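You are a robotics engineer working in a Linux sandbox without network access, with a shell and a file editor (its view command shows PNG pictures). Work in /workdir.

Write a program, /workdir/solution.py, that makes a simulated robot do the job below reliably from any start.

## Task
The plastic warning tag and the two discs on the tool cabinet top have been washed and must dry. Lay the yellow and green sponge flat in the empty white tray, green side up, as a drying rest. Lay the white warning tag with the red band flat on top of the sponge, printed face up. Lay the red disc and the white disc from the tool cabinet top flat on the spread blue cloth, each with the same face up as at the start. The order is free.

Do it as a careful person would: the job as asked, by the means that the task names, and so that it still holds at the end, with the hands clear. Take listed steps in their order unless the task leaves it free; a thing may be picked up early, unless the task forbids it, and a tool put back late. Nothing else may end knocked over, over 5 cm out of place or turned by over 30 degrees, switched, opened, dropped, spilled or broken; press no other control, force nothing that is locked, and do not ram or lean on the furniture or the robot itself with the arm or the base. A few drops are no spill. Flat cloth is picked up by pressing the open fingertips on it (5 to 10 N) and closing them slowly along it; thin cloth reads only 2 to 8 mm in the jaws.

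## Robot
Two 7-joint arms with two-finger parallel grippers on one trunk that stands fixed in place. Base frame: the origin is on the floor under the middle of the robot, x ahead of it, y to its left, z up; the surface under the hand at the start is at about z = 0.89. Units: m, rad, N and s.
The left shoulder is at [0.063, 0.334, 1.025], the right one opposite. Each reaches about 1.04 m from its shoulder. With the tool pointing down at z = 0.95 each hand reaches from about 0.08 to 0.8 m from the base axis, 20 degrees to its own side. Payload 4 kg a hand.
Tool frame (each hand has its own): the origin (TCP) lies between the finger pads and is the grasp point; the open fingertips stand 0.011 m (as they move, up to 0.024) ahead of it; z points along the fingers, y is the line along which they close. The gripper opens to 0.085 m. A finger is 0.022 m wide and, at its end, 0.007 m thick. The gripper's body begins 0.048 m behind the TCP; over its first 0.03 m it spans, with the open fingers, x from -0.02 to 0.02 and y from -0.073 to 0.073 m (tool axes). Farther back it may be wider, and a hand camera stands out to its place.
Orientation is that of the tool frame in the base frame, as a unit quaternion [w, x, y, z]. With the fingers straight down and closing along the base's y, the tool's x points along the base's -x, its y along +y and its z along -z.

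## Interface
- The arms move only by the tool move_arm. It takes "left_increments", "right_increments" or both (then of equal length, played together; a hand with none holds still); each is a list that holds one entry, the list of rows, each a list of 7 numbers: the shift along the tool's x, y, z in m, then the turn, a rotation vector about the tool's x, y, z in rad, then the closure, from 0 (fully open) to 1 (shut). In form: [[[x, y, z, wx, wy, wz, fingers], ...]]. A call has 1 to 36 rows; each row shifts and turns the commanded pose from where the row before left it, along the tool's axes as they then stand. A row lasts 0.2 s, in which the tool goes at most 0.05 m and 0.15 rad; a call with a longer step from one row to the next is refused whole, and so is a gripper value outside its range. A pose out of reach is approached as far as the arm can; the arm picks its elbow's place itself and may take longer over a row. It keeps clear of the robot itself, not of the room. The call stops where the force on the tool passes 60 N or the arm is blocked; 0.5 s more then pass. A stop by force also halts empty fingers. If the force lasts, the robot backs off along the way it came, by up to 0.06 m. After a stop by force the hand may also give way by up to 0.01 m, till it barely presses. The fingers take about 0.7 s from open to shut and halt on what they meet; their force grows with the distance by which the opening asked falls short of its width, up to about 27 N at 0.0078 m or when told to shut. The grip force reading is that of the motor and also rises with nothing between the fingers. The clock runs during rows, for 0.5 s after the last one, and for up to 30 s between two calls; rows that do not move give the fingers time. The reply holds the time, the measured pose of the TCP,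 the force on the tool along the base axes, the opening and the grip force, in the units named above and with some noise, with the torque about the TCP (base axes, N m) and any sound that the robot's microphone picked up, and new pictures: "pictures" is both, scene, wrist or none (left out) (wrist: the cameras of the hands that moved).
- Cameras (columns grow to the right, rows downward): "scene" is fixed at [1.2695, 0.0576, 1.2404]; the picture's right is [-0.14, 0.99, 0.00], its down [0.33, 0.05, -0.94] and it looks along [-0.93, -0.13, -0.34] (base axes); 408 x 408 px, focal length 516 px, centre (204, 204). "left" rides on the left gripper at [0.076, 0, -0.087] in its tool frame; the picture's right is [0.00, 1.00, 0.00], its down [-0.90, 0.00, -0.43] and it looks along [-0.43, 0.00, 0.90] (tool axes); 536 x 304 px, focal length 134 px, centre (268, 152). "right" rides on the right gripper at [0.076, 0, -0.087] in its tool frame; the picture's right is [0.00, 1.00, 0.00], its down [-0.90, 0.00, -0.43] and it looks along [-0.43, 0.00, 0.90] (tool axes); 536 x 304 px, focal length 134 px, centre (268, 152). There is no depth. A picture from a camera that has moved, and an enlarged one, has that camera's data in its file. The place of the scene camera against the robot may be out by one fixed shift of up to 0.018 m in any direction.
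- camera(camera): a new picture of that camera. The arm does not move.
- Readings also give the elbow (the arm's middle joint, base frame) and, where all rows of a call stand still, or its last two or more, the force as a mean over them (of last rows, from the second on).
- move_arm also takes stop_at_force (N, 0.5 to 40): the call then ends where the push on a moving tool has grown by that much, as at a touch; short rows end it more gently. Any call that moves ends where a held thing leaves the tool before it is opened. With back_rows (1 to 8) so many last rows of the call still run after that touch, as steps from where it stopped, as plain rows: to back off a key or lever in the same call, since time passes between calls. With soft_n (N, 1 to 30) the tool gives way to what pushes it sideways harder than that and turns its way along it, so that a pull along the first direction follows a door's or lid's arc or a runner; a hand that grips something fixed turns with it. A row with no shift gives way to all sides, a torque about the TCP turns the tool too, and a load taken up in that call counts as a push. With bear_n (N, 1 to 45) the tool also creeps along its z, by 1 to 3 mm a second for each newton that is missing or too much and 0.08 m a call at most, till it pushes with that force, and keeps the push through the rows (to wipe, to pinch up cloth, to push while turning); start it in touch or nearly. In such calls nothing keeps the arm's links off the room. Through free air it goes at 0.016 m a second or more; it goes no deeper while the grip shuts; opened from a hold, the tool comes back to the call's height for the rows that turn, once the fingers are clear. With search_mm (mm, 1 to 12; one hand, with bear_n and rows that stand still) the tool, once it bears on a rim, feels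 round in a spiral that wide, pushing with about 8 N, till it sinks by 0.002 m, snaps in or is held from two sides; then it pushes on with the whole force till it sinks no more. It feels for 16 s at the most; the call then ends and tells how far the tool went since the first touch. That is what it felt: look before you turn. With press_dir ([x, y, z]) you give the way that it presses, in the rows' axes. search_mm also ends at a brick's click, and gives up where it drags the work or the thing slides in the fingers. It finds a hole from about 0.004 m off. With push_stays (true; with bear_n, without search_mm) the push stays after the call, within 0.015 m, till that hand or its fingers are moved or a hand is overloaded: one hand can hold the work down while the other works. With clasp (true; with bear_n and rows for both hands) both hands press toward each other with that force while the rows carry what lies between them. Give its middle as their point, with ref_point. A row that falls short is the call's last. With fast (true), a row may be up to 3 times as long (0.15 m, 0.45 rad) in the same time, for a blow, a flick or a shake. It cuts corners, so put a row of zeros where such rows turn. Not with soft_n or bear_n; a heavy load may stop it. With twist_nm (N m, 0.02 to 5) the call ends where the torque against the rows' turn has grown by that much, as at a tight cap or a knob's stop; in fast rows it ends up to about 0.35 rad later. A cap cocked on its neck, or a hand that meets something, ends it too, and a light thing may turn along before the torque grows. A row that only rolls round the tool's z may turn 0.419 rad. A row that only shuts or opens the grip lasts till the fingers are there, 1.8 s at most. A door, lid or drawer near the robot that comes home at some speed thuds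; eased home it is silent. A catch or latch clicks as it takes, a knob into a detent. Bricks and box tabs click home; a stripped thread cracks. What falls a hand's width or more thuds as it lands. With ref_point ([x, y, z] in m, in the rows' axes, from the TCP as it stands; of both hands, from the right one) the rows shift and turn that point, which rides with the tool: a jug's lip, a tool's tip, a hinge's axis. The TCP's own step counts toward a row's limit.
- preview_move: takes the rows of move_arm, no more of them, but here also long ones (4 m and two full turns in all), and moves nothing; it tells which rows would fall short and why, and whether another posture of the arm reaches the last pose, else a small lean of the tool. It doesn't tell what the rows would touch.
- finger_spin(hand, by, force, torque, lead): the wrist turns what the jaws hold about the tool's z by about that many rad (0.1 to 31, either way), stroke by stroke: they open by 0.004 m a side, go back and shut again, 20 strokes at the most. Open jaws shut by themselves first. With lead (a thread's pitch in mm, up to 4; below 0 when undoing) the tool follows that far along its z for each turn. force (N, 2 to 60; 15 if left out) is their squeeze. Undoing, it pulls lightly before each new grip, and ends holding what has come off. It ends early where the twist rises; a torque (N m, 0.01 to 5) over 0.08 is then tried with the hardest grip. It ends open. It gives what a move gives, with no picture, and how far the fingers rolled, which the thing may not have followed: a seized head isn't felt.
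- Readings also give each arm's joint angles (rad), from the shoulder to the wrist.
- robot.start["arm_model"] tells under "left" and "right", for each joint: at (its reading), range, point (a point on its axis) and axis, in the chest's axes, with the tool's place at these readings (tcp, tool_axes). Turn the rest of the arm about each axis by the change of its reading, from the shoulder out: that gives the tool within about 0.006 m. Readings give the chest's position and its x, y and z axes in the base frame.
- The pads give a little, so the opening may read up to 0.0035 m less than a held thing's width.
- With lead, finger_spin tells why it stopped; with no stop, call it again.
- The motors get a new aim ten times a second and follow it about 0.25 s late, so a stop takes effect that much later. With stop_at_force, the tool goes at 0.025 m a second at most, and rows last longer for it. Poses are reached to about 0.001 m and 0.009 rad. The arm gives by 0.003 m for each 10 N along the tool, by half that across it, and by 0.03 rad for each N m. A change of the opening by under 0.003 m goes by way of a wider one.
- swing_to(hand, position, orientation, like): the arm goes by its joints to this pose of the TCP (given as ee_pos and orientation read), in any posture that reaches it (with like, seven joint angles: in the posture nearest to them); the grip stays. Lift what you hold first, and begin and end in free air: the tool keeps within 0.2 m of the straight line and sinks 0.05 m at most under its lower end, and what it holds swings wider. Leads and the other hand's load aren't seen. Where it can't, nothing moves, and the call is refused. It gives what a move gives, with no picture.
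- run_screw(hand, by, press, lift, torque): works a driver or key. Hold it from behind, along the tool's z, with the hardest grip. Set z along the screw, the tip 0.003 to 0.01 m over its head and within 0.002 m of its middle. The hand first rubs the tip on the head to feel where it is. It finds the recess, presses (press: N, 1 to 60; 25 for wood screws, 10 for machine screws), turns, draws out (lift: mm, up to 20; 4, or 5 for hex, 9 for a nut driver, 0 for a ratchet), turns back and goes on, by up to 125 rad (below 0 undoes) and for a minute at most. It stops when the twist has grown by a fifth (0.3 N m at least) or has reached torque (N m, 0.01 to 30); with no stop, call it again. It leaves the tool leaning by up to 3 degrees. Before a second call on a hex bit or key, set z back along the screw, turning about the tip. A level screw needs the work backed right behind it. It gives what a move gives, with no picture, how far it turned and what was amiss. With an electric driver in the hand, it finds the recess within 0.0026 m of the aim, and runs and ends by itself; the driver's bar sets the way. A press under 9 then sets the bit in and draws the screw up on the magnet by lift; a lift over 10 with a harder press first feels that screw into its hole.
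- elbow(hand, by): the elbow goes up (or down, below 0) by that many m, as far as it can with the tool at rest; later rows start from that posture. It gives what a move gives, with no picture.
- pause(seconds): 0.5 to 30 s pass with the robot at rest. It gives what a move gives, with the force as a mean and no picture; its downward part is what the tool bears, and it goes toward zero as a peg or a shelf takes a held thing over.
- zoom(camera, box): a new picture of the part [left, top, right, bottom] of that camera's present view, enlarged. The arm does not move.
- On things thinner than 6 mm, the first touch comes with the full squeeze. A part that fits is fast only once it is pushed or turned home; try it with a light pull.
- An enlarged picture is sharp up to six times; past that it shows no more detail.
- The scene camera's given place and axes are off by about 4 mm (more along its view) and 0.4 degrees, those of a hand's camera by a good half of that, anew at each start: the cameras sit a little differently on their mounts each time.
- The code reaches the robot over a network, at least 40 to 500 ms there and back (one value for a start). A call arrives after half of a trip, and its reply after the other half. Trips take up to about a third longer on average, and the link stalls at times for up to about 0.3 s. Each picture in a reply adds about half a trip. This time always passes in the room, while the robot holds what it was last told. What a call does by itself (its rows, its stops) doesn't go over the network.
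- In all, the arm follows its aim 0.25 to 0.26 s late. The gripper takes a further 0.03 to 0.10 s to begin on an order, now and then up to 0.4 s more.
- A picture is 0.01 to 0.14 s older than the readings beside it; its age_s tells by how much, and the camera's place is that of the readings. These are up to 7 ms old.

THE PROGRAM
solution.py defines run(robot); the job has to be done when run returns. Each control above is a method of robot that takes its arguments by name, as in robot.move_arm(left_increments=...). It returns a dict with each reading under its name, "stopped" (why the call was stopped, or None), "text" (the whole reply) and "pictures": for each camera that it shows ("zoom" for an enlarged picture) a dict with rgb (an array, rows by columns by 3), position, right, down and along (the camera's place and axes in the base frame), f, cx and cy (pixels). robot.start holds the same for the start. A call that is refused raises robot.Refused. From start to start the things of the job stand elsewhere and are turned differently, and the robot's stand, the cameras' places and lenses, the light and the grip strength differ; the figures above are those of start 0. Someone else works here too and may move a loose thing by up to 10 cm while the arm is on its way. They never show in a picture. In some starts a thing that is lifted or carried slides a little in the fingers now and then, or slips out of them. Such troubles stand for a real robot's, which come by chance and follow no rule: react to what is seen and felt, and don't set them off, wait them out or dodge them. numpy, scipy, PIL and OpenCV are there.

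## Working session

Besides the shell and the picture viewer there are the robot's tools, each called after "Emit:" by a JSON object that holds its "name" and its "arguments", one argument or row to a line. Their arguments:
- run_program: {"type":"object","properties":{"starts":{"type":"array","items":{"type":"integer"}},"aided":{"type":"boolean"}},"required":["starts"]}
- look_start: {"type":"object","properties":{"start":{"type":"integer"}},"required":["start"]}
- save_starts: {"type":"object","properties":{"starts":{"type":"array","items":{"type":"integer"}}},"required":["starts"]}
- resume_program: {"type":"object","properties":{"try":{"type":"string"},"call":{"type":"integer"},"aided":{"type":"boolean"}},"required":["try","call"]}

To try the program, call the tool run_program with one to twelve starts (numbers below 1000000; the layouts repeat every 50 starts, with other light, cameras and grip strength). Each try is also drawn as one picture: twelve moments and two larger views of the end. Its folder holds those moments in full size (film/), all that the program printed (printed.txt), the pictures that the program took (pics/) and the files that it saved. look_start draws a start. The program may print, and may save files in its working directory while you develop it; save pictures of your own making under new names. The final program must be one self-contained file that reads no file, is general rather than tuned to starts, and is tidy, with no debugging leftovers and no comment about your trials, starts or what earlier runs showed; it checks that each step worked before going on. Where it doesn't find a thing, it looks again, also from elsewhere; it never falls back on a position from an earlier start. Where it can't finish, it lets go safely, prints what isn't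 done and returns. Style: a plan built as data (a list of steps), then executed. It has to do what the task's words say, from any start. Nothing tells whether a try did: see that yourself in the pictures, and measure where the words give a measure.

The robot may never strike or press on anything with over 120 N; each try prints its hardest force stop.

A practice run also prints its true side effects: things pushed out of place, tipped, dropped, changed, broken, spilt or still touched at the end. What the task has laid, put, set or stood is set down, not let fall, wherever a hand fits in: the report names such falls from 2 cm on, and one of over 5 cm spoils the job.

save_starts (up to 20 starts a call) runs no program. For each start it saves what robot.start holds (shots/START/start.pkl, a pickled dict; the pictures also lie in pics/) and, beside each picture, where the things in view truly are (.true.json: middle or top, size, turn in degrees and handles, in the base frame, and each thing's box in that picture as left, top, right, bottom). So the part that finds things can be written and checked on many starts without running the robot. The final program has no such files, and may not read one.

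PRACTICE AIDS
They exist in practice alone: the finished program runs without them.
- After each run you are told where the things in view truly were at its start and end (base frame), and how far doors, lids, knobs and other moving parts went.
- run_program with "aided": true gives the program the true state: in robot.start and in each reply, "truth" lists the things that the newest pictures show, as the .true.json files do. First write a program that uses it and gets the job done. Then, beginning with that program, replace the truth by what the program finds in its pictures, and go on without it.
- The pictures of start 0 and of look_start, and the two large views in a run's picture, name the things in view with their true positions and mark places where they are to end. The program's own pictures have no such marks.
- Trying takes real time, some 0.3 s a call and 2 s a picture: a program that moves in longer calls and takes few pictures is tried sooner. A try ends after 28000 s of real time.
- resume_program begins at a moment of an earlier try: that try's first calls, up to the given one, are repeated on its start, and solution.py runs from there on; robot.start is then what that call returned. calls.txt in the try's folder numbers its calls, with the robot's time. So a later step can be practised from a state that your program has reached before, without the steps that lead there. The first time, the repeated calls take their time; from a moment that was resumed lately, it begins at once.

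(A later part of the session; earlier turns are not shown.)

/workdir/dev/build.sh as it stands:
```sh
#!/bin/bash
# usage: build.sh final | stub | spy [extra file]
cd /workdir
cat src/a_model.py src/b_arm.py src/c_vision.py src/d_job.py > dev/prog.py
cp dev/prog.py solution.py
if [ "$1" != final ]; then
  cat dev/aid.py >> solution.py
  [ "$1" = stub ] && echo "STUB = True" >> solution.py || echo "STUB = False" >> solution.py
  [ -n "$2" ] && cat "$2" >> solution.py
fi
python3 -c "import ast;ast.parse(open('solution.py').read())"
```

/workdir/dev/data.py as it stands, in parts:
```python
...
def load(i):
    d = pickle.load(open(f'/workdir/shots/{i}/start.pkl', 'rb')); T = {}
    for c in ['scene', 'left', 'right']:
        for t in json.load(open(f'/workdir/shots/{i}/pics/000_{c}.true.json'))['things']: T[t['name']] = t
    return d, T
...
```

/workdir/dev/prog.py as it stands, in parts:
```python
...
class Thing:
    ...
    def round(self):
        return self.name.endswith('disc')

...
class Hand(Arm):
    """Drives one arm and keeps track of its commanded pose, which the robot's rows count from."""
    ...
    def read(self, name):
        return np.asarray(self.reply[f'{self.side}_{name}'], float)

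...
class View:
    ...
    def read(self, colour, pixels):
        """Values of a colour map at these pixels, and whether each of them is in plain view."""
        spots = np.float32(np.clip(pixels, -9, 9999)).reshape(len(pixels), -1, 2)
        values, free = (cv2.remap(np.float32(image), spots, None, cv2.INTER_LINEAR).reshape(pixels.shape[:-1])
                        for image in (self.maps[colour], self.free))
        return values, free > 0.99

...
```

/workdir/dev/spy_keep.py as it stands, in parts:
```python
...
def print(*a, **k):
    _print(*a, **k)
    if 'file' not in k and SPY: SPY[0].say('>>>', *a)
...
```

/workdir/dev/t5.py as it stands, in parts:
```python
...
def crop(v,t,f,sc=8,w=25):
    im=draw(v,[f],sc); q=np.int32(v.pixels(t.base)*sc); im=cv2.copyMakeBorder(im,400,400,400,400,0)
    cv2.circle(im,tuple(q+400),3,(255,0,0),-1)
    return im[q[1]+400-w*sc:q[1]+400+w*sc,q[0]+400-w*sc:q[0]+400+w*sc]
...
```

Emit:
{"name": "run_program", "arguments": {
  "starts": [2020,2021,2022,2023,2024,2025,2026,2028,2029,2032,2033,2037]
}}

```text
start 2020: the program ran to its end; ended at 197 s after 104 calls; force stops 0; side effects: none; picture: runs/029_start2020/film.png
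truly, at the start (base frame, m): sponge middle [0.537, 0.241, 0.906]; white stock tray top [0.41, -0.03, 0.893], turned 90.0 degrees; warning tag middle [0.683, 0.216, 0.891], turned -155.0 degrees; red disc middle [0.555, 0.138, 0.892], turned -148.0 degrees; microfibre cloth middle [0.623, -0.218, 0.893]; white disc middle [0.704, 0.031, 0.892], turned -92.0 degrees; spray bottle trigger middle [0.37, 0.269, 1.07], turned to -0.0 degrees (shut 0.0, open 20.0); spray bottle middle [0.38, 0.24, 1.002], turned -70.0 degrees; stock tray middle [0.41, -0.03, 0.905], turned 90.0 degrees
truly, at the end (base frame, m): sponge middle [0.41, -0.032, 0.91]; white stock tray top [0.41, -0.03, 0.893], turned 90.0 degrees; warning tag middle [0.408, -0.033, 0.927], turned -90.0 degrees; red disc middle [0.656, -0.226, 0.898], turned -150.0 degrees; microfibre cloth middle [0.623, -0.218, 0.893]; white disc middle [0.659, -0.15, 0.898], turned -95.0 degrees; spray bottle middle [0.38, 0.24, 1.002], turned -70.0 degrees; stock tray middle [0.41, -0.03, 0.905], turned 90.0 degrees
truly, parts that move: spray bottle trigger turns from 0 (shut) to 20 (open) degrees: -0 at the start, -0 to -0 on the way, -0 at the end; top tool cabinet drawer slides from 0 (shut) to 415 (open) mm: 0 at the start, 0 to 0 on the way, 0 at the end; second tool cabinet drawer slides from 0 (shut) to 415 (open) mm: 0 at the start, 0 to 0 on the way, 0 at the end; third tool cabinet drawer slides from 0 (shut) to 415 (open) mm: 0 at the start, 0 to 0 on the way, 0 at the end; emergency stop button slides from 0 (shut) to 8 (open) mm: 0 at the start, 0 to 0 on the way, 0 at the end; main switch turns from 0 (shut) to 90 (open) degrees: 90 at the start, 90 to 90 on the way, 90 at the end
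done: the red disc flat on the cloth
done: the white disc flat on the cloth
done: the sponge flat in the tray, green side up
done: the tag flat on the sponge, printed face up

start 2021: the program ran to its end; ended at 229 s after 113 calls; force stops 0; side effects: none; picture: runs/029_start2021/film.png
truly, at the start (base frame, m): sponge middle [0.557, 0.318, 0.906]; white stock tray top [0.41, 0.02, 0.893], turned 90.0 degrees; warning tag middle [0.664, 0.222, 0.891], turned -14.0 degrees; red disc middle [0.611, 0.022, 0.892], turned -71.0 degrees; microfibre cloth middle [0.624, -0.168, 0.893]; white disc middle [0.698, 0.072, 0.892], turned 24.0 degrees; spray bottle trigger middle [0.369, 0.319, 1.07], turned to -0.0 degrees (shut 0.0, open 20.0); spray bottle middle [0.38, 0.29, 1.002], turned -70.0 degrees; stock tray middle [0.41, 0.02, 0.905], turned 90.0 degrees
truly, at the end (base frame, m): sponge middle [0.41, 0.017, 0.91]; white stock tray top [0.409, 0.014, 0.893], turned 90.0 degrees; warning tag middle [0.41, 0.021, 0.927], turned -89.0 degrees; red disc middle [0.661, -0.168, 0.898], turned -72.0 degrees; microfibre cloth middle [0.624, -0.168, 0.893]; white disc middle [0.659, -0.102, 0.898], turned -38.0 degrees; spray bottle trigger middle [0.369, 0.319, 1.07], turned to -0.0 degrees (shut 0.0, open 20.0); spray bottle middle [0.38, 0.29, 1.002], turned -70.0 degrees; stock tray middle [0.409, 0.014, 0.905], turned 90.0 degrees
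truly, parts that move: spray bottle trigger turns from 0 (shut) to 20 (open) degrees: -0 at the start, -0 to -0 on the way, -0 at the end; emergency stop button slides from 0 (shut) to 8 (open) mm: 0 at the start, 0 to 0 on the way, 0 at the end; top tool cabinet drawer slides from 0 (shut) to 415 (open) mm: 0 at the start, 0 to 0 on the way, 0 at the end; main switch turns from 0 (shut) to 90 (open) degrees: 90 at the start, 90 to 90 on the way, 90 at the end; lamp switch turns from 0 (shut) to 90 (open) degrees: 0 at the start, 0 to 0 on the way, 0 at the end
done: the red disc flat on the cloth
done: the white disc flat on the cloth
done: the sponge flat in the tray, green side up
done: the tag flat on the sponge, printed face up

start 2022: the program ran to its end; ended at 206 s after 120 calls; force stops 0; side effects: none; picture: runs/029_start2022/film.png
truly, at the start (base frame, m): sponge middle [0.711, 0.269, 0.906]; white stock tray top [0.41, 0.02, 0.893], turned 90.0 degrees; warning tag middle [0.548, 0.293, 0.891], turned -143.0 degrees; red disc middle [0.564, 0.129, 0.892], turned -103.0 degrees; microfibre cloth middle [0.623, -0.168, 0.893]; white disc middle [0.729, 0.127, 0.892], turned -147.0 degrees; spray bottle trigger middle [0.37, 0.319, 1.07], turned to -0.0 degrees (shut 0.0, open 20.0); spray bottle middle [0.38, 0.29, 1.002], turned -70.0 degrees; stock tray middle [0.41, 0.02, 0.905], turned 90.0 degrees
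truly, at the end (base frame, m): sponge middle [0.411, 0.021, 0.91]; white stock tray top [0.41, 0.021, 0.893], turned 90.0 degrees; warning tag middle [0.412, 0.02, 0.927], turned -91.0 degrees; red disc middle [0.655, -0.164, 0.898], turned -106.0 degrees; microfibre cloth middle [0.623, -0.168, 0.893]; white disc middle [0.626, -0.103, 0.898], turned 151.0 degrees; spray bottle trigger middle [0.37, 0.319, 1.07], turned to -0.0 degrees (shut 0.0, open 20.0); spray bottle middle [0.38, 0.29, 1.002], turned -70.0 degrees; stock tray middle [0.41, 0.021, 0.905], turned 90.0 degrees
truly, parts that move: spray bottle trigger turns from 0 (shut) to 20 (open) degrees: -0 at the start, -0 to -0 on the way, -0 at the end; emergency stop button slides from 0 (shut) to 8 (open) mm: 0 at the start, 0 to 0 on the way, 0 at the end; top tool cabinet drawer slides from 0 (shut) to 415 (open) mm: 0 at the start, 0 to 0 on the way, 0 at the end; main switch turns from 0 (shut) to 90 (open) degrees: 90 at the start, 90 to 90 on the way, 90 at the end; lamp switch turns from 0 (shut) to 90 (open) degrees: 0 at the start, 0 to 0 on the way, 0 at the end
done: the red disc flat on the cloth
done: the white disc flat on the cloth
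done: the sponge flat in the tray, green side up
done: the tag flat on the sponge, printed face up

start 2023: the program ran to its end; ended at 214 s after 121 calls; force stops 0; side effects: none; picture: runs/029_start2023/film.png
truly, at the start (base frame, m): sponge middle [0.565, 0.22, 0.906]; white stock tray top [0.441, -0.099, 0.893], turned 101.0 degrees; warning tag middle [0.74, 0.093, 0.891], turned -57.0 degrees; red disc middle [0.592, -0.03, 0.892], turned -15.0 degrees; microfibre cloth middle [0.674, -0.268, 0.893]; white disc middle [0.64, 0.1, 0.892], turned -23.0 degrees; spray bottle trigger middle [0.419, 0.219, 1.07], turned to -0.0 degrees (shut 0.0, open 20.0); stock tray middle [0.441, -0.099, 0.905], turned 101.0 degrees; spray bottle middle [0.43, 0.19, 1.002], turned -70.0 degrees; top tool cabinet drawer middle [0.703, -0.08, 0.776], slid to 0.0 (shut 0.0, open 0.415)
truly, at the end (base frame, m): sponge middle [0.443, -0.099, 0.91]; white stock tray top [0.441, -0.099, 0.893], turned 101.0 degrees; warning tag middle [0.464, -0.092, 0.927], turned -78.0 degrees; red disc middle [0.707, -0.24, 0.898], turned -14.0 degrees; microfibre cloth middle [0.674, -0.268, 0.893]; white disc middle [0.742, -0.306, 0.898], turned -62.0 degrees; spray bottle trigger middle [0.419, 0.219, 1.07], turned to -0.0 degrees (shut 0.0, open 20.0); spray bottle middle [0.43, 0.19, 1.002], turned -70.0 degrees; stock tray middle [0.441, -0.099, 0.905], turned 101.0 degrees
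truly, parts that move: spray bottle trigger turns from 0 (shut) to 20 (open) degrees: -0 at the start, -0 to -0 on the way, -0 at the end; top tool cabinet drawer slides from 0 (shut) to 415 (open) mm: 0 at the start, 0 to 0 on the way, 0 at the end; second tool cabinet drawer slides from 0 (shut) to 415 (open) mm: 0 at the start, 0 to 0 on the way, 0 at the end; third tool cabinet drawer slides from 0 (shut) to 415 (open) mm: 0 at the start, 0 to 0 on the way, 0 at the end; parts scale tare button slides from 0 (shut) to 2 (open) mm: -0 at the start, -0 to -0 on the way, -0 at the end
setback: the right hand stopped in row 25 (right hand): the held thing left the tool; the commanded pose is now the measured one
setback: the left hand stopped in row 12 (left hand): the held thing left the tool; the commanded pose is now the measured one
done: the red disc flat on the cloth
done: the white disc flat on the cloth
done: the sponge flat in the tray, green side up
done: the tag flat on the sponge, printed face up

start 2024: the program ran to its end; ended at 217 s after 107 calls; force stops 0; side effects: none; picture: runs/029_start2024/film.png
truly, at the start (base frame, m): sponge middle [0.554, 0.238, 0.906]; white stock tray top [0.46, -0.03, 0.893], turned 90.0 degrees; warning tag middle [0.702, 0.117, 0.891], turned 141.0 degrees; red disc middle [0.588, -0.026, 0.892], turned -57.0 degrees; microfibre cloth middle [0.674, -0.218, 0.893]; white disc middle [0.747, -0.024, 0.892], turned -48.0 degrees; spray bottle trigger middle [0.419, 0.269, 1.07], turned to -0.0 degrees (shut 0.0, open 20.0); spray bottle middle [0.43, 0.24, 1.002], turned -70.0 degrees; stock tray middle [0.46, -0.03, 0.905], turned 90.0 degrees
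truly, at the end (base frame, m): sponge middle [0.461, -0.029, 0.91]; white stock tray top [0.46, -0.03, 0.893], turned 90.0 degrees; warning tag middle [0.463, -0.029, 0.927], turned 90.0 degrees; red disc middle [0.706, -0.218, 0.898], turned -25.0 degrees; microfibre cloth middle [0.674, -0.218, 0.893]; white disc middle [0.742, -0.151, 0.898], turned -52.0 degrees; spray bottle trigger middle [0.419, 0.269, 1.07], turned to -0.0 degrees (shut 0.0, open 20.0); spray bottle middle [0.43, 0.24, 1.002], turned -70.0 degrees; stock tray middle [0.46, -0.03, 0.905], turned 90.0 degrees
truly, parts that move: spray bottle trigger turns from 0 (shut) to 20 (open) degrees: -0 at the start, -0 to -0 on the way, -0 at the end; top tool cabinet drawer slides from 0 (shut) to 415 (open) mm: 0 at the start, 0 to 0 on the way, 0 at the end
done: the red disc flat on the cloth
done: the white disc flat on the cloth
done: the sponge flat in the tray, green side up
done: the tag flat on the sponge, printed face up

start 2025: the program ran to its end; ended at 199 s after 104 calls; force stops 0; side effects: none; picture: runs/029_start2025/film.png
truly, at the start (base frame, m): sponge middle [0.531, 0.31, 0.906]; white stock tray top [0.4, 0.047, 0.893], turned -89.0 degrees; warning tag middle [0.669, 0.036, 0.891], turned 78.0 degrees; red disc middle [0.542, 0.118, 0.892], turned -116.0 degrees; microfibre cloth middle [0.623, -0.168, 0.893]; white disc middle [0.697, 0.126, 0.892], turned 125.0 degrees; spray bottle trigger middle [0.37, 0.319, 1.07], turned to -0.0 degrees (shut 0.0, open 20.0); spray bottle middle [0.38, 0.29, 1.002], turned -70.0 degrees; stock tray middle [0.4, 0.047, 0.905], turned -89.0 degrees; top tool cabinet drawer middle [0.653, 0.02,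 0.776], slid to 0.0 (shut 0.0, open 0.415)
truly, at the end (base frame, m): sponge middle [0.402, 0.048, 0.91]; white stock tray top [0.4, 0.051, 0.893], turned -89.0 degrees; warning tag middle [0.402, 0.045, 0.927], turned 90.0 degrees; red disc middle [0.654, -0.158, 0.898], turned -127.0 degrees; microfibre cloth middle [0.624, -0.169, 0.893]; white disc middle [0.591, -0.094, 0.898], turned 121.0 degrees; spray bottle trigger middle [0.37, 0.319, 1.07], turned to -0.0 degrees (shut 0.0, open 20.0); spray bottle middle [0.38, 0.29, 1.002], turned -70.0 degrees; stock tray middle [0.4, 0.051, 0.905], turned -89.0 degrees
truly, parts that move: spray bottle trigger turns from 0 (shut) to 20 (open) degrees: -0 at the start, -0 to -0 on the way, -0 at the end; top tool cabinet drawer slides from 0 (shut) to 415 (open) mm: 0 at the start, 0 to 0 on the way, 0 at the end; emergency stop button slides from 0 (shut) to 8 (open) mm: 0 at the start, 0 to 0 on the way, 0 at the end; main switch turns from 0 (shut) to 90 (open) degrees: 90 at the start, 90 to 90 on the way, 90 at the end; lamp switch turns from 0 (shut) to 90 (open) degrees: 0 at the start, 0 to 0 on the way, 0 at the end
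setback: the right hand stopped in row 20 (right hand): the held thing left the tool; the commanded pose is now the measured one
done: the red disc flat on the cloth
done: the white disc flat on the cloth
done: the sponge flat in the tray, green side up
done: the tag flat on the sponge, printed face up

start 2026: the program ran to its end; ended at 228 s after 113 calls; force stops 0; side effects: none; picture: runs/029_start2026/film.png
truly, at the start (base frame, m): sponge middle [0.672, 0.193, 0.906]; white stock tray top [0.386, -0.077, 0.893], turned 83.0 degrees; warning tag middle [0.579, 0.057, 0.891], turned 15.0 degrees; red disc middle [0.669, 0.068, 0.892], turned -113.0 degrees; microfibre cloth middle [0.624, -0.268, 0.893]; white disc middle [0.687, -0.035, 0.892], turned -157.0 degrees; stock tray middle [0.386, -0.077, 0.905], turned 83.0 degrees; spray bottle trigger middle [0.369, 0.219, 1.07], turned to -0.0 degrees (shut 0.0, open 20.0); spray bottle middle [0.38, 0.19, 1.002], turned -70.0 degrees
truly, at the end (base frame, m): sponge middle [0.387, -0.079, 0.91]; white stock tray top [0.385, -0.081, 0.893], turned 83.0 degrees; warning tag middle [0.388, -0.078, 0.927], turned 83.0 degrees; red disc middle [0.624, -0.267, 0.898], turned -116.0 degrees; microfibre cloth middle [0.624, -0.268, 0.893]; white disc middle [0.628, -0.198, 0.898], turned -160.0 degrees; spray bottle trigger middle [0.369, 0.219, 1.07], turned to -0.0 degrees (shut 0.0, open 20.0); spray bottle middle [0.38, 0.19, 1.002], turned -70.0 degrees; stock tray middle [0.385, -0.081, 0.905], turned 83.0 degrees; top tool cabinet drawer middle [0.653, -0.08, 0.776], slid to 0.0 (shut 0.0, open 0.415)
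truly, parts that move: spray bottle trigger turns from 0 (shut) to 20 (open) degrees: -0 at the start, -0 to -0 on the way, -0 at the end; top tool cabinet drawer slides from 0 (shut) to 415 (open) mm: 0 at the start, 0 to 0 on the way, 0 at the end; second tool cabinet drawer slides from 0 (shut) to 415 (open) mm: 0 at the start, 0 to 0 on the way, 0 at the end; third tool cabinet drawer slides from 0 (shut) to 415 (open) mm: 0 at the start, 0 to 0 on the way, 0 at the end; emergency stop button slides from 0 (shut) to 8 (open) mm: 0 at the start, 0 to 0 on the way, 0 at the end
setback: the tag is not where it was
done: the red disc flat on the cloth
done: the white disc flat on the cloth
done: the sponge flat in the tray, green side up
done: the tag flat on the sponge, printed face up

start 2028: the program ran to its end; ended at 202 s after 114 calls; force stops 0; side effects: none; picture: runs/029_start2028/film.png
truly, at the start (base frame, m): sponge middle [0.531, 0.143, 0.906]; white stock tray top [0.389, -0.189, 0.893], turned -101.0 degrees; warning tag middle [0.689, 0.171, 0.891], turned 118.0 degrees; red disc middle [0.541, -0.037, 0.892], turned -34.0 degrees; microfibre cloth middle [0.623, -0.268, 0.893]; white disc middle [0.663, -0.024, 0.892], turned 119.0 degrees; spray bottle trigger middle [0.37, 0.219, 1.07], turned to -0.0 degrees (shut 0.0, open 20.0); spray bottle middle [0.38, 0.19, 1.002], turned -70.0 degrees; stock tray middle [0.389, -0.189, 0.905], turned -101.0 degrees
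truly, at the end (base frame, m): sponge middle [0.39, -0.193, 0.91]; white stock tray top [0.389, -0.191, 0.893], turned -101.0 degrees; warning tag middle [0.39, -0.191, 0.927], turned 79.0 degrees; red disc middle [0.622, -0.27, 0.898], turned -36.0 degrees; microfibre cloth middle [0.624, -0.269, 0.893]; white disc middle [0.696, -0.263, 0.898], turned 119.0 degrees; spray bottle trigger middle [0.37, 0.219, 1.07], turned to -0.0 degrees (shut 0.0, open 20.0); spray bottle middle [0.38, 0.19, 1.002], turned -70.0 degrees; stock tray middle [0.389, -0.191, 0.905], turned -101.0 degrees; top tool cabinet drawer middle [0.653, -0.08, 0.776], slid to 0.0 (shut 0.0, open 0.415)
truly, parts that move: spray bottle trigger turns from 0 (shut) to 20 (open) degrees: -0 at the start, -0 to -0 on the way, -0 at the end; top tool cabinet drawer slides from 0 (shut) to 415 (open) mm: 0 at the start, 0 to 0 on the way, 0 at the end; second tool cabinet drawer slides from 0 (shut) to 415 (open) mm: 0 at the start, 0 to 0 on the way, 0 at the end; third tool cabinet drawer slides from 0 (shut) to 415 (open) mm: 0 at the start, 0 to 0 on the way, 0 at the end; emergency stop button slides from 0 (shut) to 8 (open) mm: 0 at the start, 0 to 0 on the way, 0 at the end
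done: the red disc flat on the cloth
done: the white disc flat on the cloth
done: the sponge flat in the tray, green side up
done: the tag flat on the sponge, printed face up

start 2029: the program ran to its end; ended at 207 s after 117 calls; force stops 0; side effects: none; picture: runs/029_start2029/film.png
truly, at the start (base frame, m): sponge middle [0.781, 0.204, 0.906]; white stock tray top [0.46, -0.08, 0.893], turned 90.0 degrees; warning tag middle [0.755, 0.081, 0.891], turned 86.0 degrees; red disc middle [0.606, -0.08, 0.892], turned -116.0 degrees; microfibre cloth middle [0.673, -0.268, 0.893]; white disc middle [0.766, -0.01, 0.892], turned 171.0 degrees; spray bottle trigger middle [0.42, 0.219, 1.07], turned to -0.0 degrees (shut 0.0, open 20.0); spray bottle middle [0.43, 0.19, 1.002], turned -70.0 degrees; stock tray middle [0.46, -0.08, 0.905], turned 90.0 degrees
truly, at the end (base frame, m): sponge middle [0.457, -0.071, 0.91]; white stock tray top [0.459, -0.075, 0.893], turned 90.0 degrees; warning tag middle [0.459, -0.075, 0.927], turned 89.0 degrees; red disc middle [0.708, -0.269, 0.898], turned -113.0 degrees; microfibre cloth middle [0.673, -0.268, 0.893]; white disc middle [0.711, -0.202, 0.898], turned 169.0 degrees; spray bottle trigger middle [0.42, 0.219, 1.07], turned to -0.0 degrees (shut 0.0, open 20.0); spray bottle middle [0.43, 0.19, 1.002], turned -70.0 degrees; stock tray middle [0.459, -0.075, 0.905], turned 90.0 degrees
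truly, parts that move: spray bottle trigger turns from 0 (shut) to 20 (open) degrees: -0 at the start, -0 to -0 on the way, -0 at the end; top tool cabinet drawer slides from 0 (shut) to 415 (open) mm: 0 at the start, 0 to 0 on the way, 0 at the end; second tool cabinet drawer slides from 0 (shut) to 415 (open) mm: 0 at the start, 0 to 0 on the way, 0 at the end; emergency stop button slides from 0 (shut) to 8 (open) mm: 0 at the start, 0 to 0 on the way, 0 at the end
done: the red disc flat on the cloth
done: the white disc flat on the cloth
done: the sponge flat in the tray, green side up
done: the tag flat on the sponge, printed face up

start 2032: the program ran to its end; ended at 215 s after 127 calls; force stops 0; side effects: none; picture: runs/029_start2032/film.png
truly, at the start (base frame, m): sponge middle [0.626, -0.187, 0.906]; white stock tray top [0.79, 0.03, 0.893], turned -90.0 degrees; warning tag middle [0.506, -0.214, 0.891], turned -28.0 degrees; red disc middle [0.595, -0.061, 0.892], turned -91.0 degrees; microfibre cloth middle [0.577, 0.218, 0.893]; white disc middle [0.445, 0.016, 0.892], turned -179.0 degrees; top tool cabinet drawer middle [0.547, 0.03, 0.776], slid to 0.0 (shut 0.0, open 0.415); spray bottle middle [0.82, -0.24, 1.002], turned 110.0 degrees
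truly, at the end (base frame, m): sponge middle [0.781, -0.021, 0.91]; white stock tray top [0.79, 0.03, 0.893], turned -90.0 degrees; warning tag middle [0.778, -0.021, 0.927], turned -89.0 degrees; red disc middle [0.535, 0.221, 0.898], turned -93.0 degrees; microfibre cloth middle [0.576, 0.218, 0.893]; white disc middle [0.537, 0.146, 0.898], turned 179.0 degrees; spray bottle trigger middle [0.83, -0.269, 1.07], turned to -0.0 degrees (shut 0.0, open 20.0); spray bottle middle [0.82, -0.24, 1.002], turned 110.0 degrees; stock tray middle [0.79, 0.03, 0.905], turned -90.0 degrees; top tool cabinet drawer middle [0.547, 0.03, 0.776], slid to 0.0 (shut 0.0, open 0.415)
truly, parts that move: top tool cabinet drawer slides from 0 (shut) to 415 (open) mm: 0 at the start, 0 to 0 on the way, 0 at the end; spray bottle trigger turns from 0 (shut) to 20 (open) degrees: -0 at the start, -0 to -0 on the way, -0 at the end; second tool cabinet drawer slides from 0 (shut) to 415 (open) mm: 0 at the start, 0 to 0 on the way, 0 at the end; parts scale tare button slides from 0 (shut) to 2 (open) mm: -0 at the start, -0 to -0 on the way, -0 at the end; emergency stop button slides from 0 (shut) to 8 (open) mm: 0 at the start, 0 to 0 on the way, 0 at the end
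setback: the right hand stopped in row 3 (right hand): the held thing left the tool; the commanded pose is now the measured one
done: the red disc flat on the cloth
done: the white disc flat on the cloth
done: the sponge flat in the tray, green side up
done: the tag flat on the sponge, printed face up

start 2033: the program ran to its end; ended at 188 s after 104 calls; force stops 0; side effects: none; picture: runs/029_start2033/film.png
truly, at the start (base frame, m): sponge middle [0.527, 0.099, 0.906]; white stock tray top [0.401, -0.132, 0.893], turned -93.0 degrees; warning tag middle [0.695, 0.116, 0.891], turned 41.0 degrees; red disc middle [0.567, 0.016, 0.892], turned -162.0 degrees; microfibre cloth middle [0.624, -0.268, 0.893]; white disc middle [0.725, -0.101, 0.892], turned -109.0 degrees; spray bottle trigger middle [0.369, 0.219, 1.07], turned to -0.0 degrees (shut 0.0, open 20.0); spray bottle middle [0.38, 0.19, 1.002], turned -70.0 degrees; stock tray middle [0.401, -0.132, 0.905], turned -93.0 degrees
truly, at the end (base frame, m): sponge middle [0.4, -0.132, 0.91]; white stock tray top [0.401, -0.132, 0.893], turned -93.0 degrees; warning tag middle [0.401, -0.128, 0.927], turned 85.0 degrees; red disc middle [0.657, -0.269, 0.898], turned -162.0 degrees; microfibre cloth middle [0.623, -0.269, 0.893]; white disc middle [0.658, -0.2, 0.898], turned -111.0 degrees; spray bottle trigger middle [0.369, 0.219, 1.07], turned to -0.0 degrees (shut 0.0, open 20.0); spray bottle middle [0.38, 0.19, 1.002], turned -70.0 degrees; stock tray middle [0.401, -0.132, 0.905], turned -93.0 degrees; top tool cabinet drawer middle [0.653, -0.08, 0.776], slid to 0.0 (shut 0.0, open 0.415)
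truly, parts that move: spray bottle trigger turns from 0 (shut) to 20 (open) degrees: -0 at the start, -0 to -0 on the way, -0 at the end; top tool cabinet drawer slides from 0 (shut) to 415 (open) mm: 0 at the start, 0 to 0 on the way, 0 at the end; emergency stop button slides from 0 (shut) to 8 (open) mm: 0 at the start, 0 to 0 on the way, 0 at the end
setback: the left hand stopped in row 1 (left hand): the held thing left the tool; the commanded pose is now the measured one
done: the red disc flat on the cloth
done: the white disc flat on the cloth
done: the sponge flat in the tray, green side up
done: the tag flat on the sponge, printed face up

start 2037: the program ran to its end; ended at 369 s after 155 calls; force stops 0; side effects: none; picture: runs/029_start2037/film.png
truly, at the start (base frame, m): sponge middle [0.568, 0.132, 0.906]; white stock tray top [0.455, -0.159, 0.893], turned 91.0 degrees; warning tag middle [0.727, -0.099, 0.891], turned 91.0 degrees; red disc middle [0.601, 0.015, 0.892], turned 37.0 degrees; microfibre cloth middle [0.674, -0.268, 0.893]; white disc middle [0.687, 0.01, 0.892], turned -86.0 degrees; spray bottle trigger middle [0.419, 0.219, 1.07], turned to -0.0 degrees (shut 0.0, open 20.0); spray bottle middle [0.43, 0.19, 1.002], turned -70.0 degrees; stock tray middle [0.455, -0.159, 0.905], turned 91.0 degrees
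truly, at the end (base frame, m): sponge middle [0.458, -0.146, 0.91]; white stock tray top [0.455, -0.136, 0.893], turned 90.0 degrees; warning tag middle [0.455, -0.162, 0.927], turned 90.0 degrees; red disc middle [0.71, -0.259, 0.898], turned 37.0 degrees; microfibre cloth middle [0.676, -0.259, 0.893]; white disc middle [0.713, -0.185, 0.898], turned -86.0 degrees; spray bottle trigger middle [0.419, 0.219, 1.07], turned to -0.0 degrees (shut 0.0, open 20.0); spray bottle middle [0.43, 0.19, 1.002], turned -70.0 degrees; stock tray middle [0.455, -0.136, 0.905], turned 90.0 degrees
truly, parts that move: spray bottle trigger turns from 0 (shut) to 20 (open) degrees: -0 at the start, -0 to -0 on the way, -0 at the end; top tool cabinet drawer slides from 0 (shut) to 415 (open) mm: 0 at the start, 0 to 0 on the way, 0 at the end
setback: the fingers closed without the tag
setback: the tag does not lie as it should
setback: no good grasp on the tag
setback: no good grasp on the tag
setback: no good grasp on the tag
setback: no good grasp on the tag
setback: no good grasp on the tag
setback: no good grasp on the tag
setback: no good grasp on the tag
setback: no good grasp on the tag
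done: the red disc flat on the cloth
done: the white disc flat on the cloth
done: the sponge flat in the tray, green side up
NOT done: the tag flat on the sponge, printed face up
```

View /workdir/runs/029_start2037/film.png

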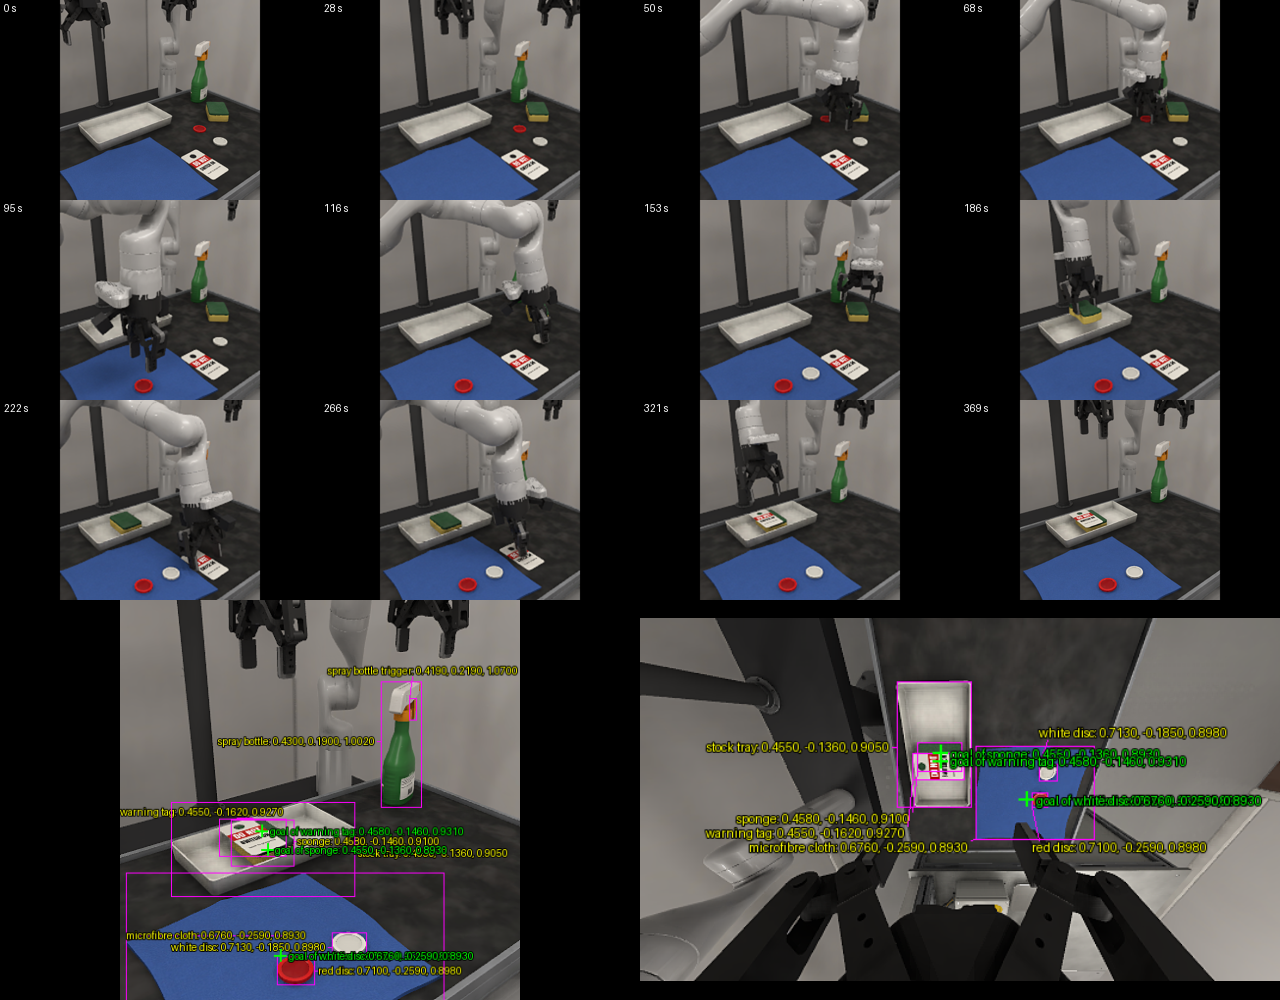

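```bash
cd /workdir; cp solution.py dev/solution_029.py; rm -rf dev/src_029; cp -r src dev/src_029; dev/build.sh spy
```

```text
(no output)
```

Emit:
{"name": "run_program", "arguments": {
  "starts": [2037],
  "aided": true
}}

```text
start 2037: the program ran to its end; ended at 352 s after 150 calls; force stops 0; side effects: none; picture: runs/030_start2037/film.png
truly, at the start (base frame, m): sponge middle [0.568, 0.132, 0.906]; white stock tray top [0.455, -0.159, 0.893], turned 91.0 degrees; warning tag middle [0.727, -0.099, 0.891], turned 91.0 degrees; red disc middle [0.601, 0.015, 0.892], turned 37.0 degrees; microfibre cloth middle [0.674, -0.268, 0.893]; white disc middle [0.687, 0.01, 0.892], turned -86.0 degrees; spray bottle trigger middle [0.419, 0.219, 1.07], turned to -0.0 degrees (shut 0.0, open 20.0); spray bottle middle [0.43, 0.19, 1.002], turned -70.0 degrees; stock tray middle [0.455, -0.159, 0.905], turned 91.0 degrees
truly, at the end (base frame, m): sponge middle [0.457, -0.168, 0.91]; white stock tray top [0.455, -0.162, 0.893], turned 91.0 degrees; warning tag middle [0.456, -0.165, 0.927], turned 89.0 degrees; red disc middle [0.708, -0.257, 0.898], turned 37.0 degrees; microfibre cloth middle [0.676, -0.259, 0.893]; white disc middle [0.711, -0.188, 0.898], turned -118.0 degrees; spray bottle trigger middle [0.419, 0.219, 1.07], turned to -0.0 degrees (shut 0.0, open 20.0); spray bottle middle [0.43, 0.19, 1.002], turned -70.0 degrees; stock tray middle [0.455, -0.162, 0.905], turned 91.0 degrees
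truly, parts that move: spray bottle trigger turns from 0 (shut) to 20 (open) degrees: -0 at the start, -0 to -0 on the way, -0 at the end; top tool cabinet drawer slides from 0 (shut) to 415 (open) mm: 0 at the start, 0 to 0 on the way, 0 at the end
setback: the right hand stopped in row 19 (right hand): the held thing left the tool; the commanded pose is now the measured one
setback: the fingers closed without the tag
done: the red disc flat on the cloth
done: the white disc flat on the cloth
done: the sponge flat in the tray, green side up
done: the tag flat on the sponge, printed face up
```

```bash
cd /workdir; ls runs/029_start2037 runs/029_start2037/film; sed -n '112,140p' runs/029_start2037/calls.txt | cut -c1-200; ls runs/029_start2037/pics | tail -40 | grep png | tr '\n' ' '
```

```text
runs/029_start2037:
calls.txt
film
film.png
pics
printed.txt
solution.py

runs/029_start2037/film:
00_0s.png
01_28s.png
02_50s.png
03_68s.png
04_95s.png
05_116s.png
06_153s.png
07_186s.png
08_222s.png
09_266s.png
10_321s.png
11_369s.png
112 276.5 s move_arm
113 277.0 s camera
114 278.6 s move_arm
115 282.9 s move_arm
116 284.3 s move_arm
117 285.9 s move_arm
118 287.4 s move_arm
119 289.2 s move_arm
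120 292.5 s move_arm
121 293.0 s camera
122 293.9 s camera
123 295.9 s move_arm
124 299.5 s move_arm
125 299.9 s camera
126 301.8 s move_arm
127 303.0 s move_arm
128 304.2 s move_arm
129 306.3 s move_arm
130 308.1 s move_arm
131 309.6 s move_arm
132 311.0 s move_arm
133 313.0 s move_arm
134 314.7 s move_arm
135 315.2 s camera
136 320.3 s move_arm
137 323.9 s move_arm
138 324.4 s camera
139 325.0 s camera
140 330.3 s camera
155_right.png 165_right.png 169_left.png 170_right.png 171_left.png 172_right.png 173_left.png 174_right.png 175_left.png 177_right.png 178_left.png 179_right.png 180_left.png 181_right.png 182_left.png 183_right.png 184_left.png 186_right.png 187_left.png 188_right.png 
```

```bash
cd /workdir; cat > solution.py <<'EOF'
import numpy as np
def run(robot):
    s = robot.start
    print({k: v for k, v in s.items() if k.startswith('right') and 'joint' not in k and 'elbow' not in k}, s.get('stopped'))
    robot.camera(camera='right')
    robot.zoom(camera='scene', box=[60, 150, 240, 330])
EOF
```

```text
(no output)
```

Emit:
{"name": "resume_program", "arguments": {
  "try": "029_start2037",
  "call": 132,
  "aided": true
}}

```text
start 2037: the program ran to its end; ended at 306 s after 2 calls; force stops 0; side effects: warning tag is still touched; picture: runs/031_start2037/film.png
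truly, at the start (base frame, m): sponge middle [0.568, 0.132, 0.906]; white stock tray top [0.455, -0.159, 0.893], turned 91.0 degrees; warning tag middle [0.727, -0.099, 0.891], turned 91.0 degrees; red disc middle [0.601, 0.015, 0.892], turned 37.0 degrees; microfibre cloth middle [0.674, -0.268, 0.893]; white disc middle [0.687, 0.01, 0.892], turned -86.0 degrees; spray bottle trigger middle [0.419, 0.219, 1.07], turned to -0.0 degrees (shut 0.0, open 20.0); spray bottle middle [0.43, 0.19, 1.002], turned -70.0 degrees; stock tray middle [0.455, -0.159, 0.905], turned 91.0 degrees
truly, at the end (base frame, m): sponge middle [0.456, -0.163, 0.91]; white stock tray top [0.456, -0.153, 0.893], turned 91.0 degrees; warning tag middle [0.458, -0.162, 0.927], turned 90.0 degrees; red disc middle [0.709, -0.256, 0.898], turned 37.0 degrees; microfibre cloth middle [0.677, -0.258, 0.893]; white disc middle [0.714, -0.184, 0.898], turned -86.0 degrees; stock tray middle [0.456, -0.153, 0.905], turned 91.0 degrees; spray bottle trigger middle [0.419, 0.219, 1.07], turned to -0.0 degrees (shut 0.0, open 20.0); spray bottle middle [0.43, 0.19, 1.002], turned -70.0 degrees; top tool cabinet drawer middle [0.703, -0.08, 0.776], slid to 0.0 (shut 0.0, open 0.415)
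truly, parts that move: spray bottle trigger turns from 0 (shut) to 20 (open) degrees: -0 at the start, -0 to -0 on the way, -0 at the end; top tool cabinet drawer slides from 0 (shut) to 415 (open) mm: 0 at the start, 0 to 0 on the way, 0 at the end; emergency stop button slides from 0 (shut) to 8 (open) mm: 0 at the start, 0 to 0 on the way, 0 at the end
{'right_ee_pos': [0.4577, -0.1618, 0.9484], 'right_orientation': [-0.001, 0.989, -0.004, 0.15], 'right_force': [-0.8, -0.5, -0.3], 'right_torque': [0.01, -0.03, 0.0], 'right_opening': 0.0595, 'right_gripper_force': 21.8} None
```

```bash
cd /workdir; ls runs/031_start2037/pics; python3 - <<'EOF'
from PIL import Image
import glob
f=sorted(glob.glob('runs/031_start2037/pics/*.png'))
z=[x for x in f if 'zoom' in x][-1]; r=[x for x in f if 'right' in x][-1]
a=Image.open(z).convert('RGB'); b=Image.open(r).convert('RGB').crop((168,100,368,270)).resize((600,510),Image.LANCZOS)
a=a.resize((510,510))
m=Image.new('RGB',(1110,510)); m.paste(a,(0,0)); m.paste(b,(510,0)); m.save('/tmp/v.png')
EOF
```

```text
164_right.json
164_right.png
165_zoom.json
165_zoom.png
```

View /tmp/v.png

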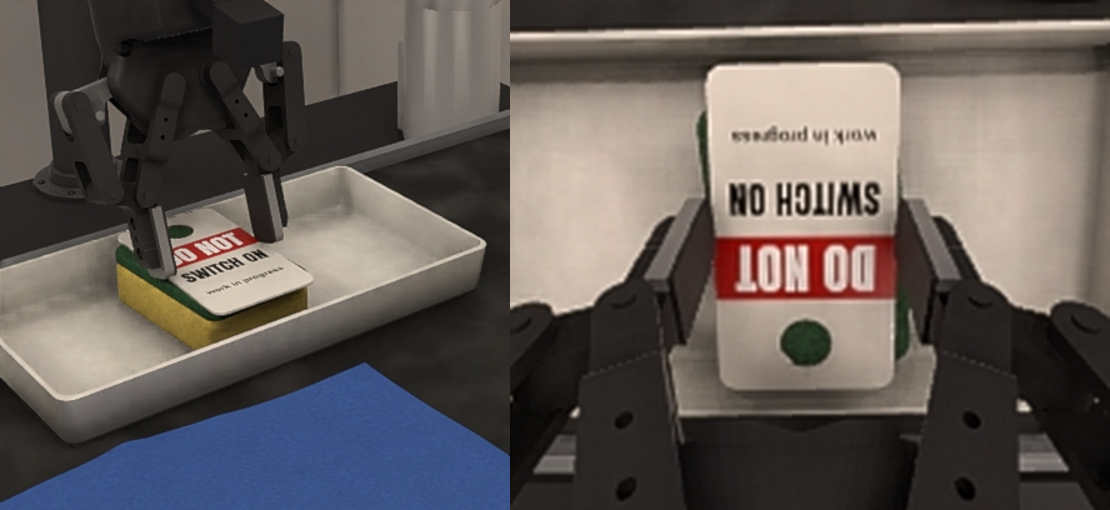

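```bash
cd /workdir; cat > dev/rel.py <<'EOF'
import numpy as np
def run(robot):
    def show(w, r):
        t = {x['name']: x for x in robot.camera(camera='scene')['truth']}
        print(w, r['right_ee_pos'], r['right_opening'], r['right_force'], [(n[-4:], t[n]['centre']) for n in ('stock tray', 'sponge', 'warning tag') if n in t])
    c = lambda o: 1 - o / 0.0853
    up = lambda d, o: [-d * np.sin(0.3) * -1 * -1, 0, -d * np.cos(0.3), 0, 0, 0, c(o)]
    mv = lambda rows, **k: robot.move_arm(right_increments=[rows], **k)
    show('start', robot.start)
    BODY
EOF
sed 's/BODY/show("wait", robot.pause(seconds=2)); show("open", mv([up(0, .078)] * 3)); show("wait", robot.pause(seconds=1)); show("up", mv([up(.015, .078)] * 4))/' dev/rel.py > solution.py
```

```text
(no output)
```

Emit:
{"name": "resume_program", "arguments": {
  "try": "029_start2037",
  "call": 132,
  "aided": true
}}

```text
start 2037: the program ran to its end; ended at 316 s after 9 calls; force stops 0; side effects: none; picture: runs/032_start2037/film.png
truly, at the start (base frame, m): sponge middle [0.568, 0.132, 0.906]; white stock tray top [0.455, -0.159, 0.893], turned 91.0 degrees; warning tag middle [0.727, -0.099, 0.891], turned 91.0 degrees; red disc middle [0.601, 0.015, 0.892], turned 37.0 degrees; microfibre cloth middle [0.674, -0.268, 0.893]; white disc middle [0.687, 0.01, 0.892], turned -86.0 degrees; spray bottle trigger middle [0.419, 0.219, 1.07], turned to -0.0 degrees (shut 0.0, open 20.0); spray bottle middle [0.43, 0.19, 1.002], turned -70.0 degrees; stock tray middle [0.455, -0.159, 0.905], turned 91.0 degrees
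truly, at the end (base frame, m): sponge middle [0.456, -0.163, 0.91]; white stock tray top [0.456, -0.153, 0.893], turned 91.0 degrees; warning tag middle [0.458, -0.162, 0.927], turned 90.0 degrees; red disc middle [0.709, -0.256, 0.898], turned 37.0 degrees; microfibre cloth middle [0.677, -0.258, 0.893]; white disc middle [0.714, -0.184, 0.898], turned -86.0 degrees; stock tray middle [0.456, -0.153, 0.905], turned 91.0 degrees; spray bottle trigger middle [0.419, 0.219, 1.07], turned to -0.0 degrees (shut 0.0, open 20.0); spray bottle middle [0.43, 0.19, 1.002], turned -70.0 degrees; top tool cabinet drawer middle [0.703, -0.08, 0.776], slid to 0.0 (shut 0.0, open 0.415)
truly, parts that move: spray bottle trigger turns from 0 (shut) to 20 (open) degrees: -0 at the start, -0 to -0 on the way, -0 at the end; top tool cabinet drawer slides from 0 (shut) to 415 (open) mm: 0 at the start, 0 to 0 on the way, 0 at the end
start [0.4577, -0.1618, 0.9484] 0.0595 [-0.8, -0.5, -0.3] [('tray', [0.456, -0.153, 0.905]), ('onge', [0.456, -0.163, 0.91]), (' tag', [0.458, -0.162, 0.927])]
wait [0.4578, -0.1619, 0.9484] 0.0595 [-0.4, -0.2, -1.3] [('tray', [0.456, -0.153, 0.905]), ('onge', [0.456, -0.163, 0.91]), (' tag', [0.458, -0.162, 0.927])]
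open [0.4578, -0.1619, 0.9484] 0.0782 [0.1, -0.7, -0.3] [('tray', [0.456, -0.153, 0.905]), ('onge', [0.456, -0.163, 0.91]), (' tag', [0.458, -0.162, 0.927])]
wait [0.4578, -0.1619, 0.9484] 0.0782 [0.1, -0.5, -0.2] [('tray', [0.456, -0.153, 0.905]), ('onge', [0.456, -0.163, 0.91]), (' tag', [0.458, -0.162, 0.927])]
up [0.4219, -0.1623, 0.9972] 0.0782 [0.1, -0.9, -0.1] [('tray', [0.456, -0.153, 0.905]), ('onge', [0.456, -0.163, 0.91]), (' tag', [0.458, -0.162, 0.927])]
```

```bash
cd /workdir; ls runs/029_start2037/pics | grep png | tail -26 | head -10 | tr '\n' ' '; python3 - <<'EOF'
from PIL import Image
import json,glob
f=sorted(glob.glob('runs/029_start2037/pics/*.png'))
i=[k for k,x in enumerate(f) if '165_right' in x][0]
m=Image.new('RGB',(1072,608))
for k,x in enumerate(f[i-3:i+1]):
    m.paste(Image.open(x).convert('RGB'),(536*(k%2),304*(k//2))); j=json.load(open(x[:-3]+'json')); print(x[-14:], j.get('position'))
m.save('/tmp/v.png')
EOF
```

```text
130_right.png 137_right.png 139_right.png 141_right.png 150_left.png 151_right.png 155_right.png 165_right.png 169_left.png 170_right.png s/150_left.png [0.4633, 0.4135, 1.2755]
/151_right.png [0.6434, -0.1682, 1.0331]
/155_right.png [0.5024, -0.166, 1.0601]
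/165_right.png [0.5028, -0.1631, 1.1135]
```

View /tmp/v.png

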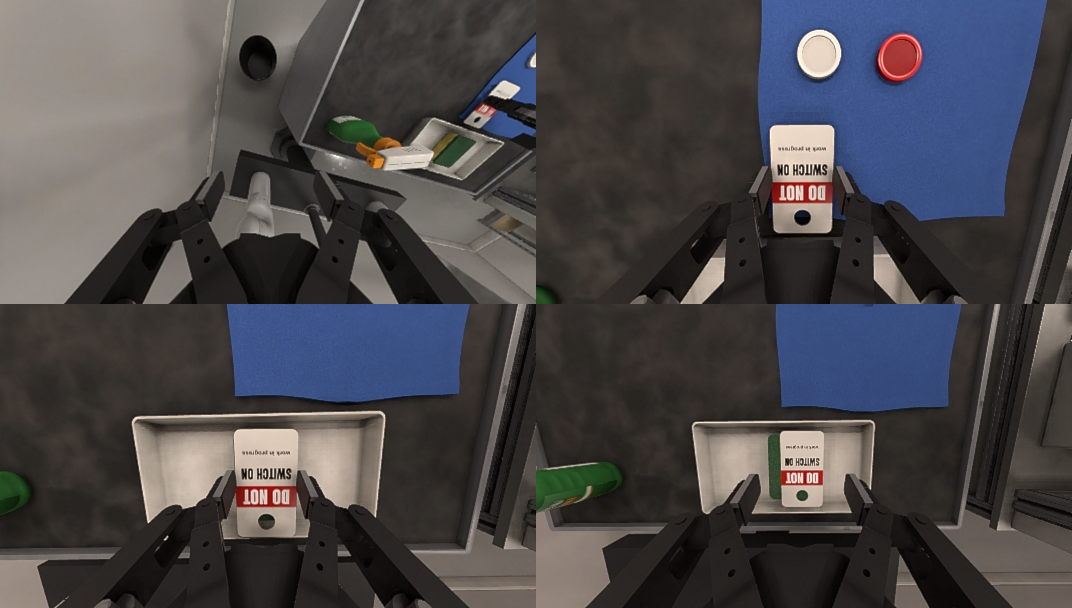

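Emit:
{"name": "resume_program", "arguments": {
  "try": "029_start2037",
  "call": 134,
  "aided": true
}}

```text
start 2037: the program ran to its end; ended at 320 s after 9 calls; force stops 0; side effects: none; picture: runs/033_start2037/film.png
truly, at the start (base frame, m): sponge middle [0.568, 0.132, 0.906]; white stock tray top [0.455, -0.159, 0.893], turned 91.0 degrees; warning tag middle [0.727, -0.099, 0.891], turned 91.0 degrees; red disc middle [0.601, 0.015, 0.892], turned 37.0 degrees; microfibre cloth middle [0.674, -0.268, 0.893]; white disc middle [0.687, 0.01, 0.892], turned -86.0 degrees; spray bottle trigger middle [0.419, 0.219, 1.07], turned to -0.0 degrees (shut 0.0, open 20.0); spray bottle middle [0.43, 0.19, 1.002], turned -70.0 degrees; stock tray middle [0.455, -0.159, 0.905], turned 91.0 degrees
truly, at the end (base frame, m): sponge middle [0.456, -0.163, 0.91]; white stock tray top [0.456, -0.153, 0.893], turned 91.0 degrees; warning tag middle [0.458, -0.162, 0.927], turned 90.0 degrees; red disc middle [0.709, -0.256, 0.898], turned 37.0 degrees; microfibre cloth middle [0.677, -0.258, 0.893]; white disc middle [0.714, -0.184, 0.898], turned -86.0 degrees; stock tray middle [0.456, -0.153, 0.905], turned 91.0 degrees; spray bottle trigger middle [0.419, 0.219, 1.07], turned to -0.0 degrees (shut 0.0, open 20.0); spray bottle middle [0.43, 0.19, 1.002], turned -70.0 degrees; top tool cabinet drawer middle [0.703, -0.08, 0.776], slid to 0.0 (shut 0.0, open 0.415)
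truly, parts that move: spray bottle trigger turns from 0 (shut) to 20 (open) degrees: -0 at the start, -0 to -0 on the way, -0 at the end; top tool cabinet drawer slides from 0 (shut) to 415 (open) mm: 0 at the start, 0 to 0 on the way, 0 at the end
start [0.4565, -0.1622, 1.008] 0.0779 [-0.8, -0.5, -0.1] [('tray', [0.456, -0.153, 0.905]), ('onge', [0.456, -0.163, 0.91]), (' tag', [0.458, -0.162, 0.927])]
wait [0.4567, -0.1621, 1.0079] 0.0779 [-0.4, -0.2, -1.2] [('tray', [0.456, -0.153, 0.905]), ('onge', [0.456, -0.163, 0.91]), (' tag', [0.458, -0.162, 0.927])]
open [0.4568, -0.1621, 1.0079] 0.0779 [-0.7, -0.2, 0.2] [('tray', [0.456, -0.153, 0.905]), ('onge', [0.456, -0.163, 0.91]), (' tag', [0.458, -0.162, 0.927])]
wait [0.4568, -0.1621, 1.0079] 0.0779 [-0.3, -0.3, 0.1] [('tray', [0.456, -0.153, 0.905]), ('onge', [0.456, -0.163, 0.91]), (' tag', [0.458, -0.162, 0.927])]
up [0.4219, -0.1624, 1.0593] 0.0779 [-0.3, 0.3, -0.4] [('tray', [0.456, -0.153, 0.905]), ('onge', [0.456, -0.163, 0.91]), (' tag', [0.458, -0.162, 0.927])]
```

```bash
cd /workdir; cat > dev/rel.py <<'EOF'

def run(robot):
    h = Hand(robot, 'right'); h.opening = 0.054
    def show(w):
        t = {x['name']: x for x in robot.camera(camera='scene')['truth']}
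        print(w, (h.read('ee_pos') * 1e3).round(1)[1:], h.read('opening'), h.read('force'), [np.int32(np.array(t[n]['centre']) * 1e3 + .5)[1:].tolist() for n in ('stock tray', 'sponge', 'warning tag') if n in t])
    show('start')
    BODY
EOF
(cat dev/prog.py; sed 's/BODY/h.move(np.r_[h.pose[0], -0.1618, 0.953, h.pose[3:]], GUARDED); show("low"); [(h.move(raised(h.pose, -.001), FEELING), show("dn")) for _ in range(9)]/' dev/rel.py) > solution.py
```

```text
(no output)
```

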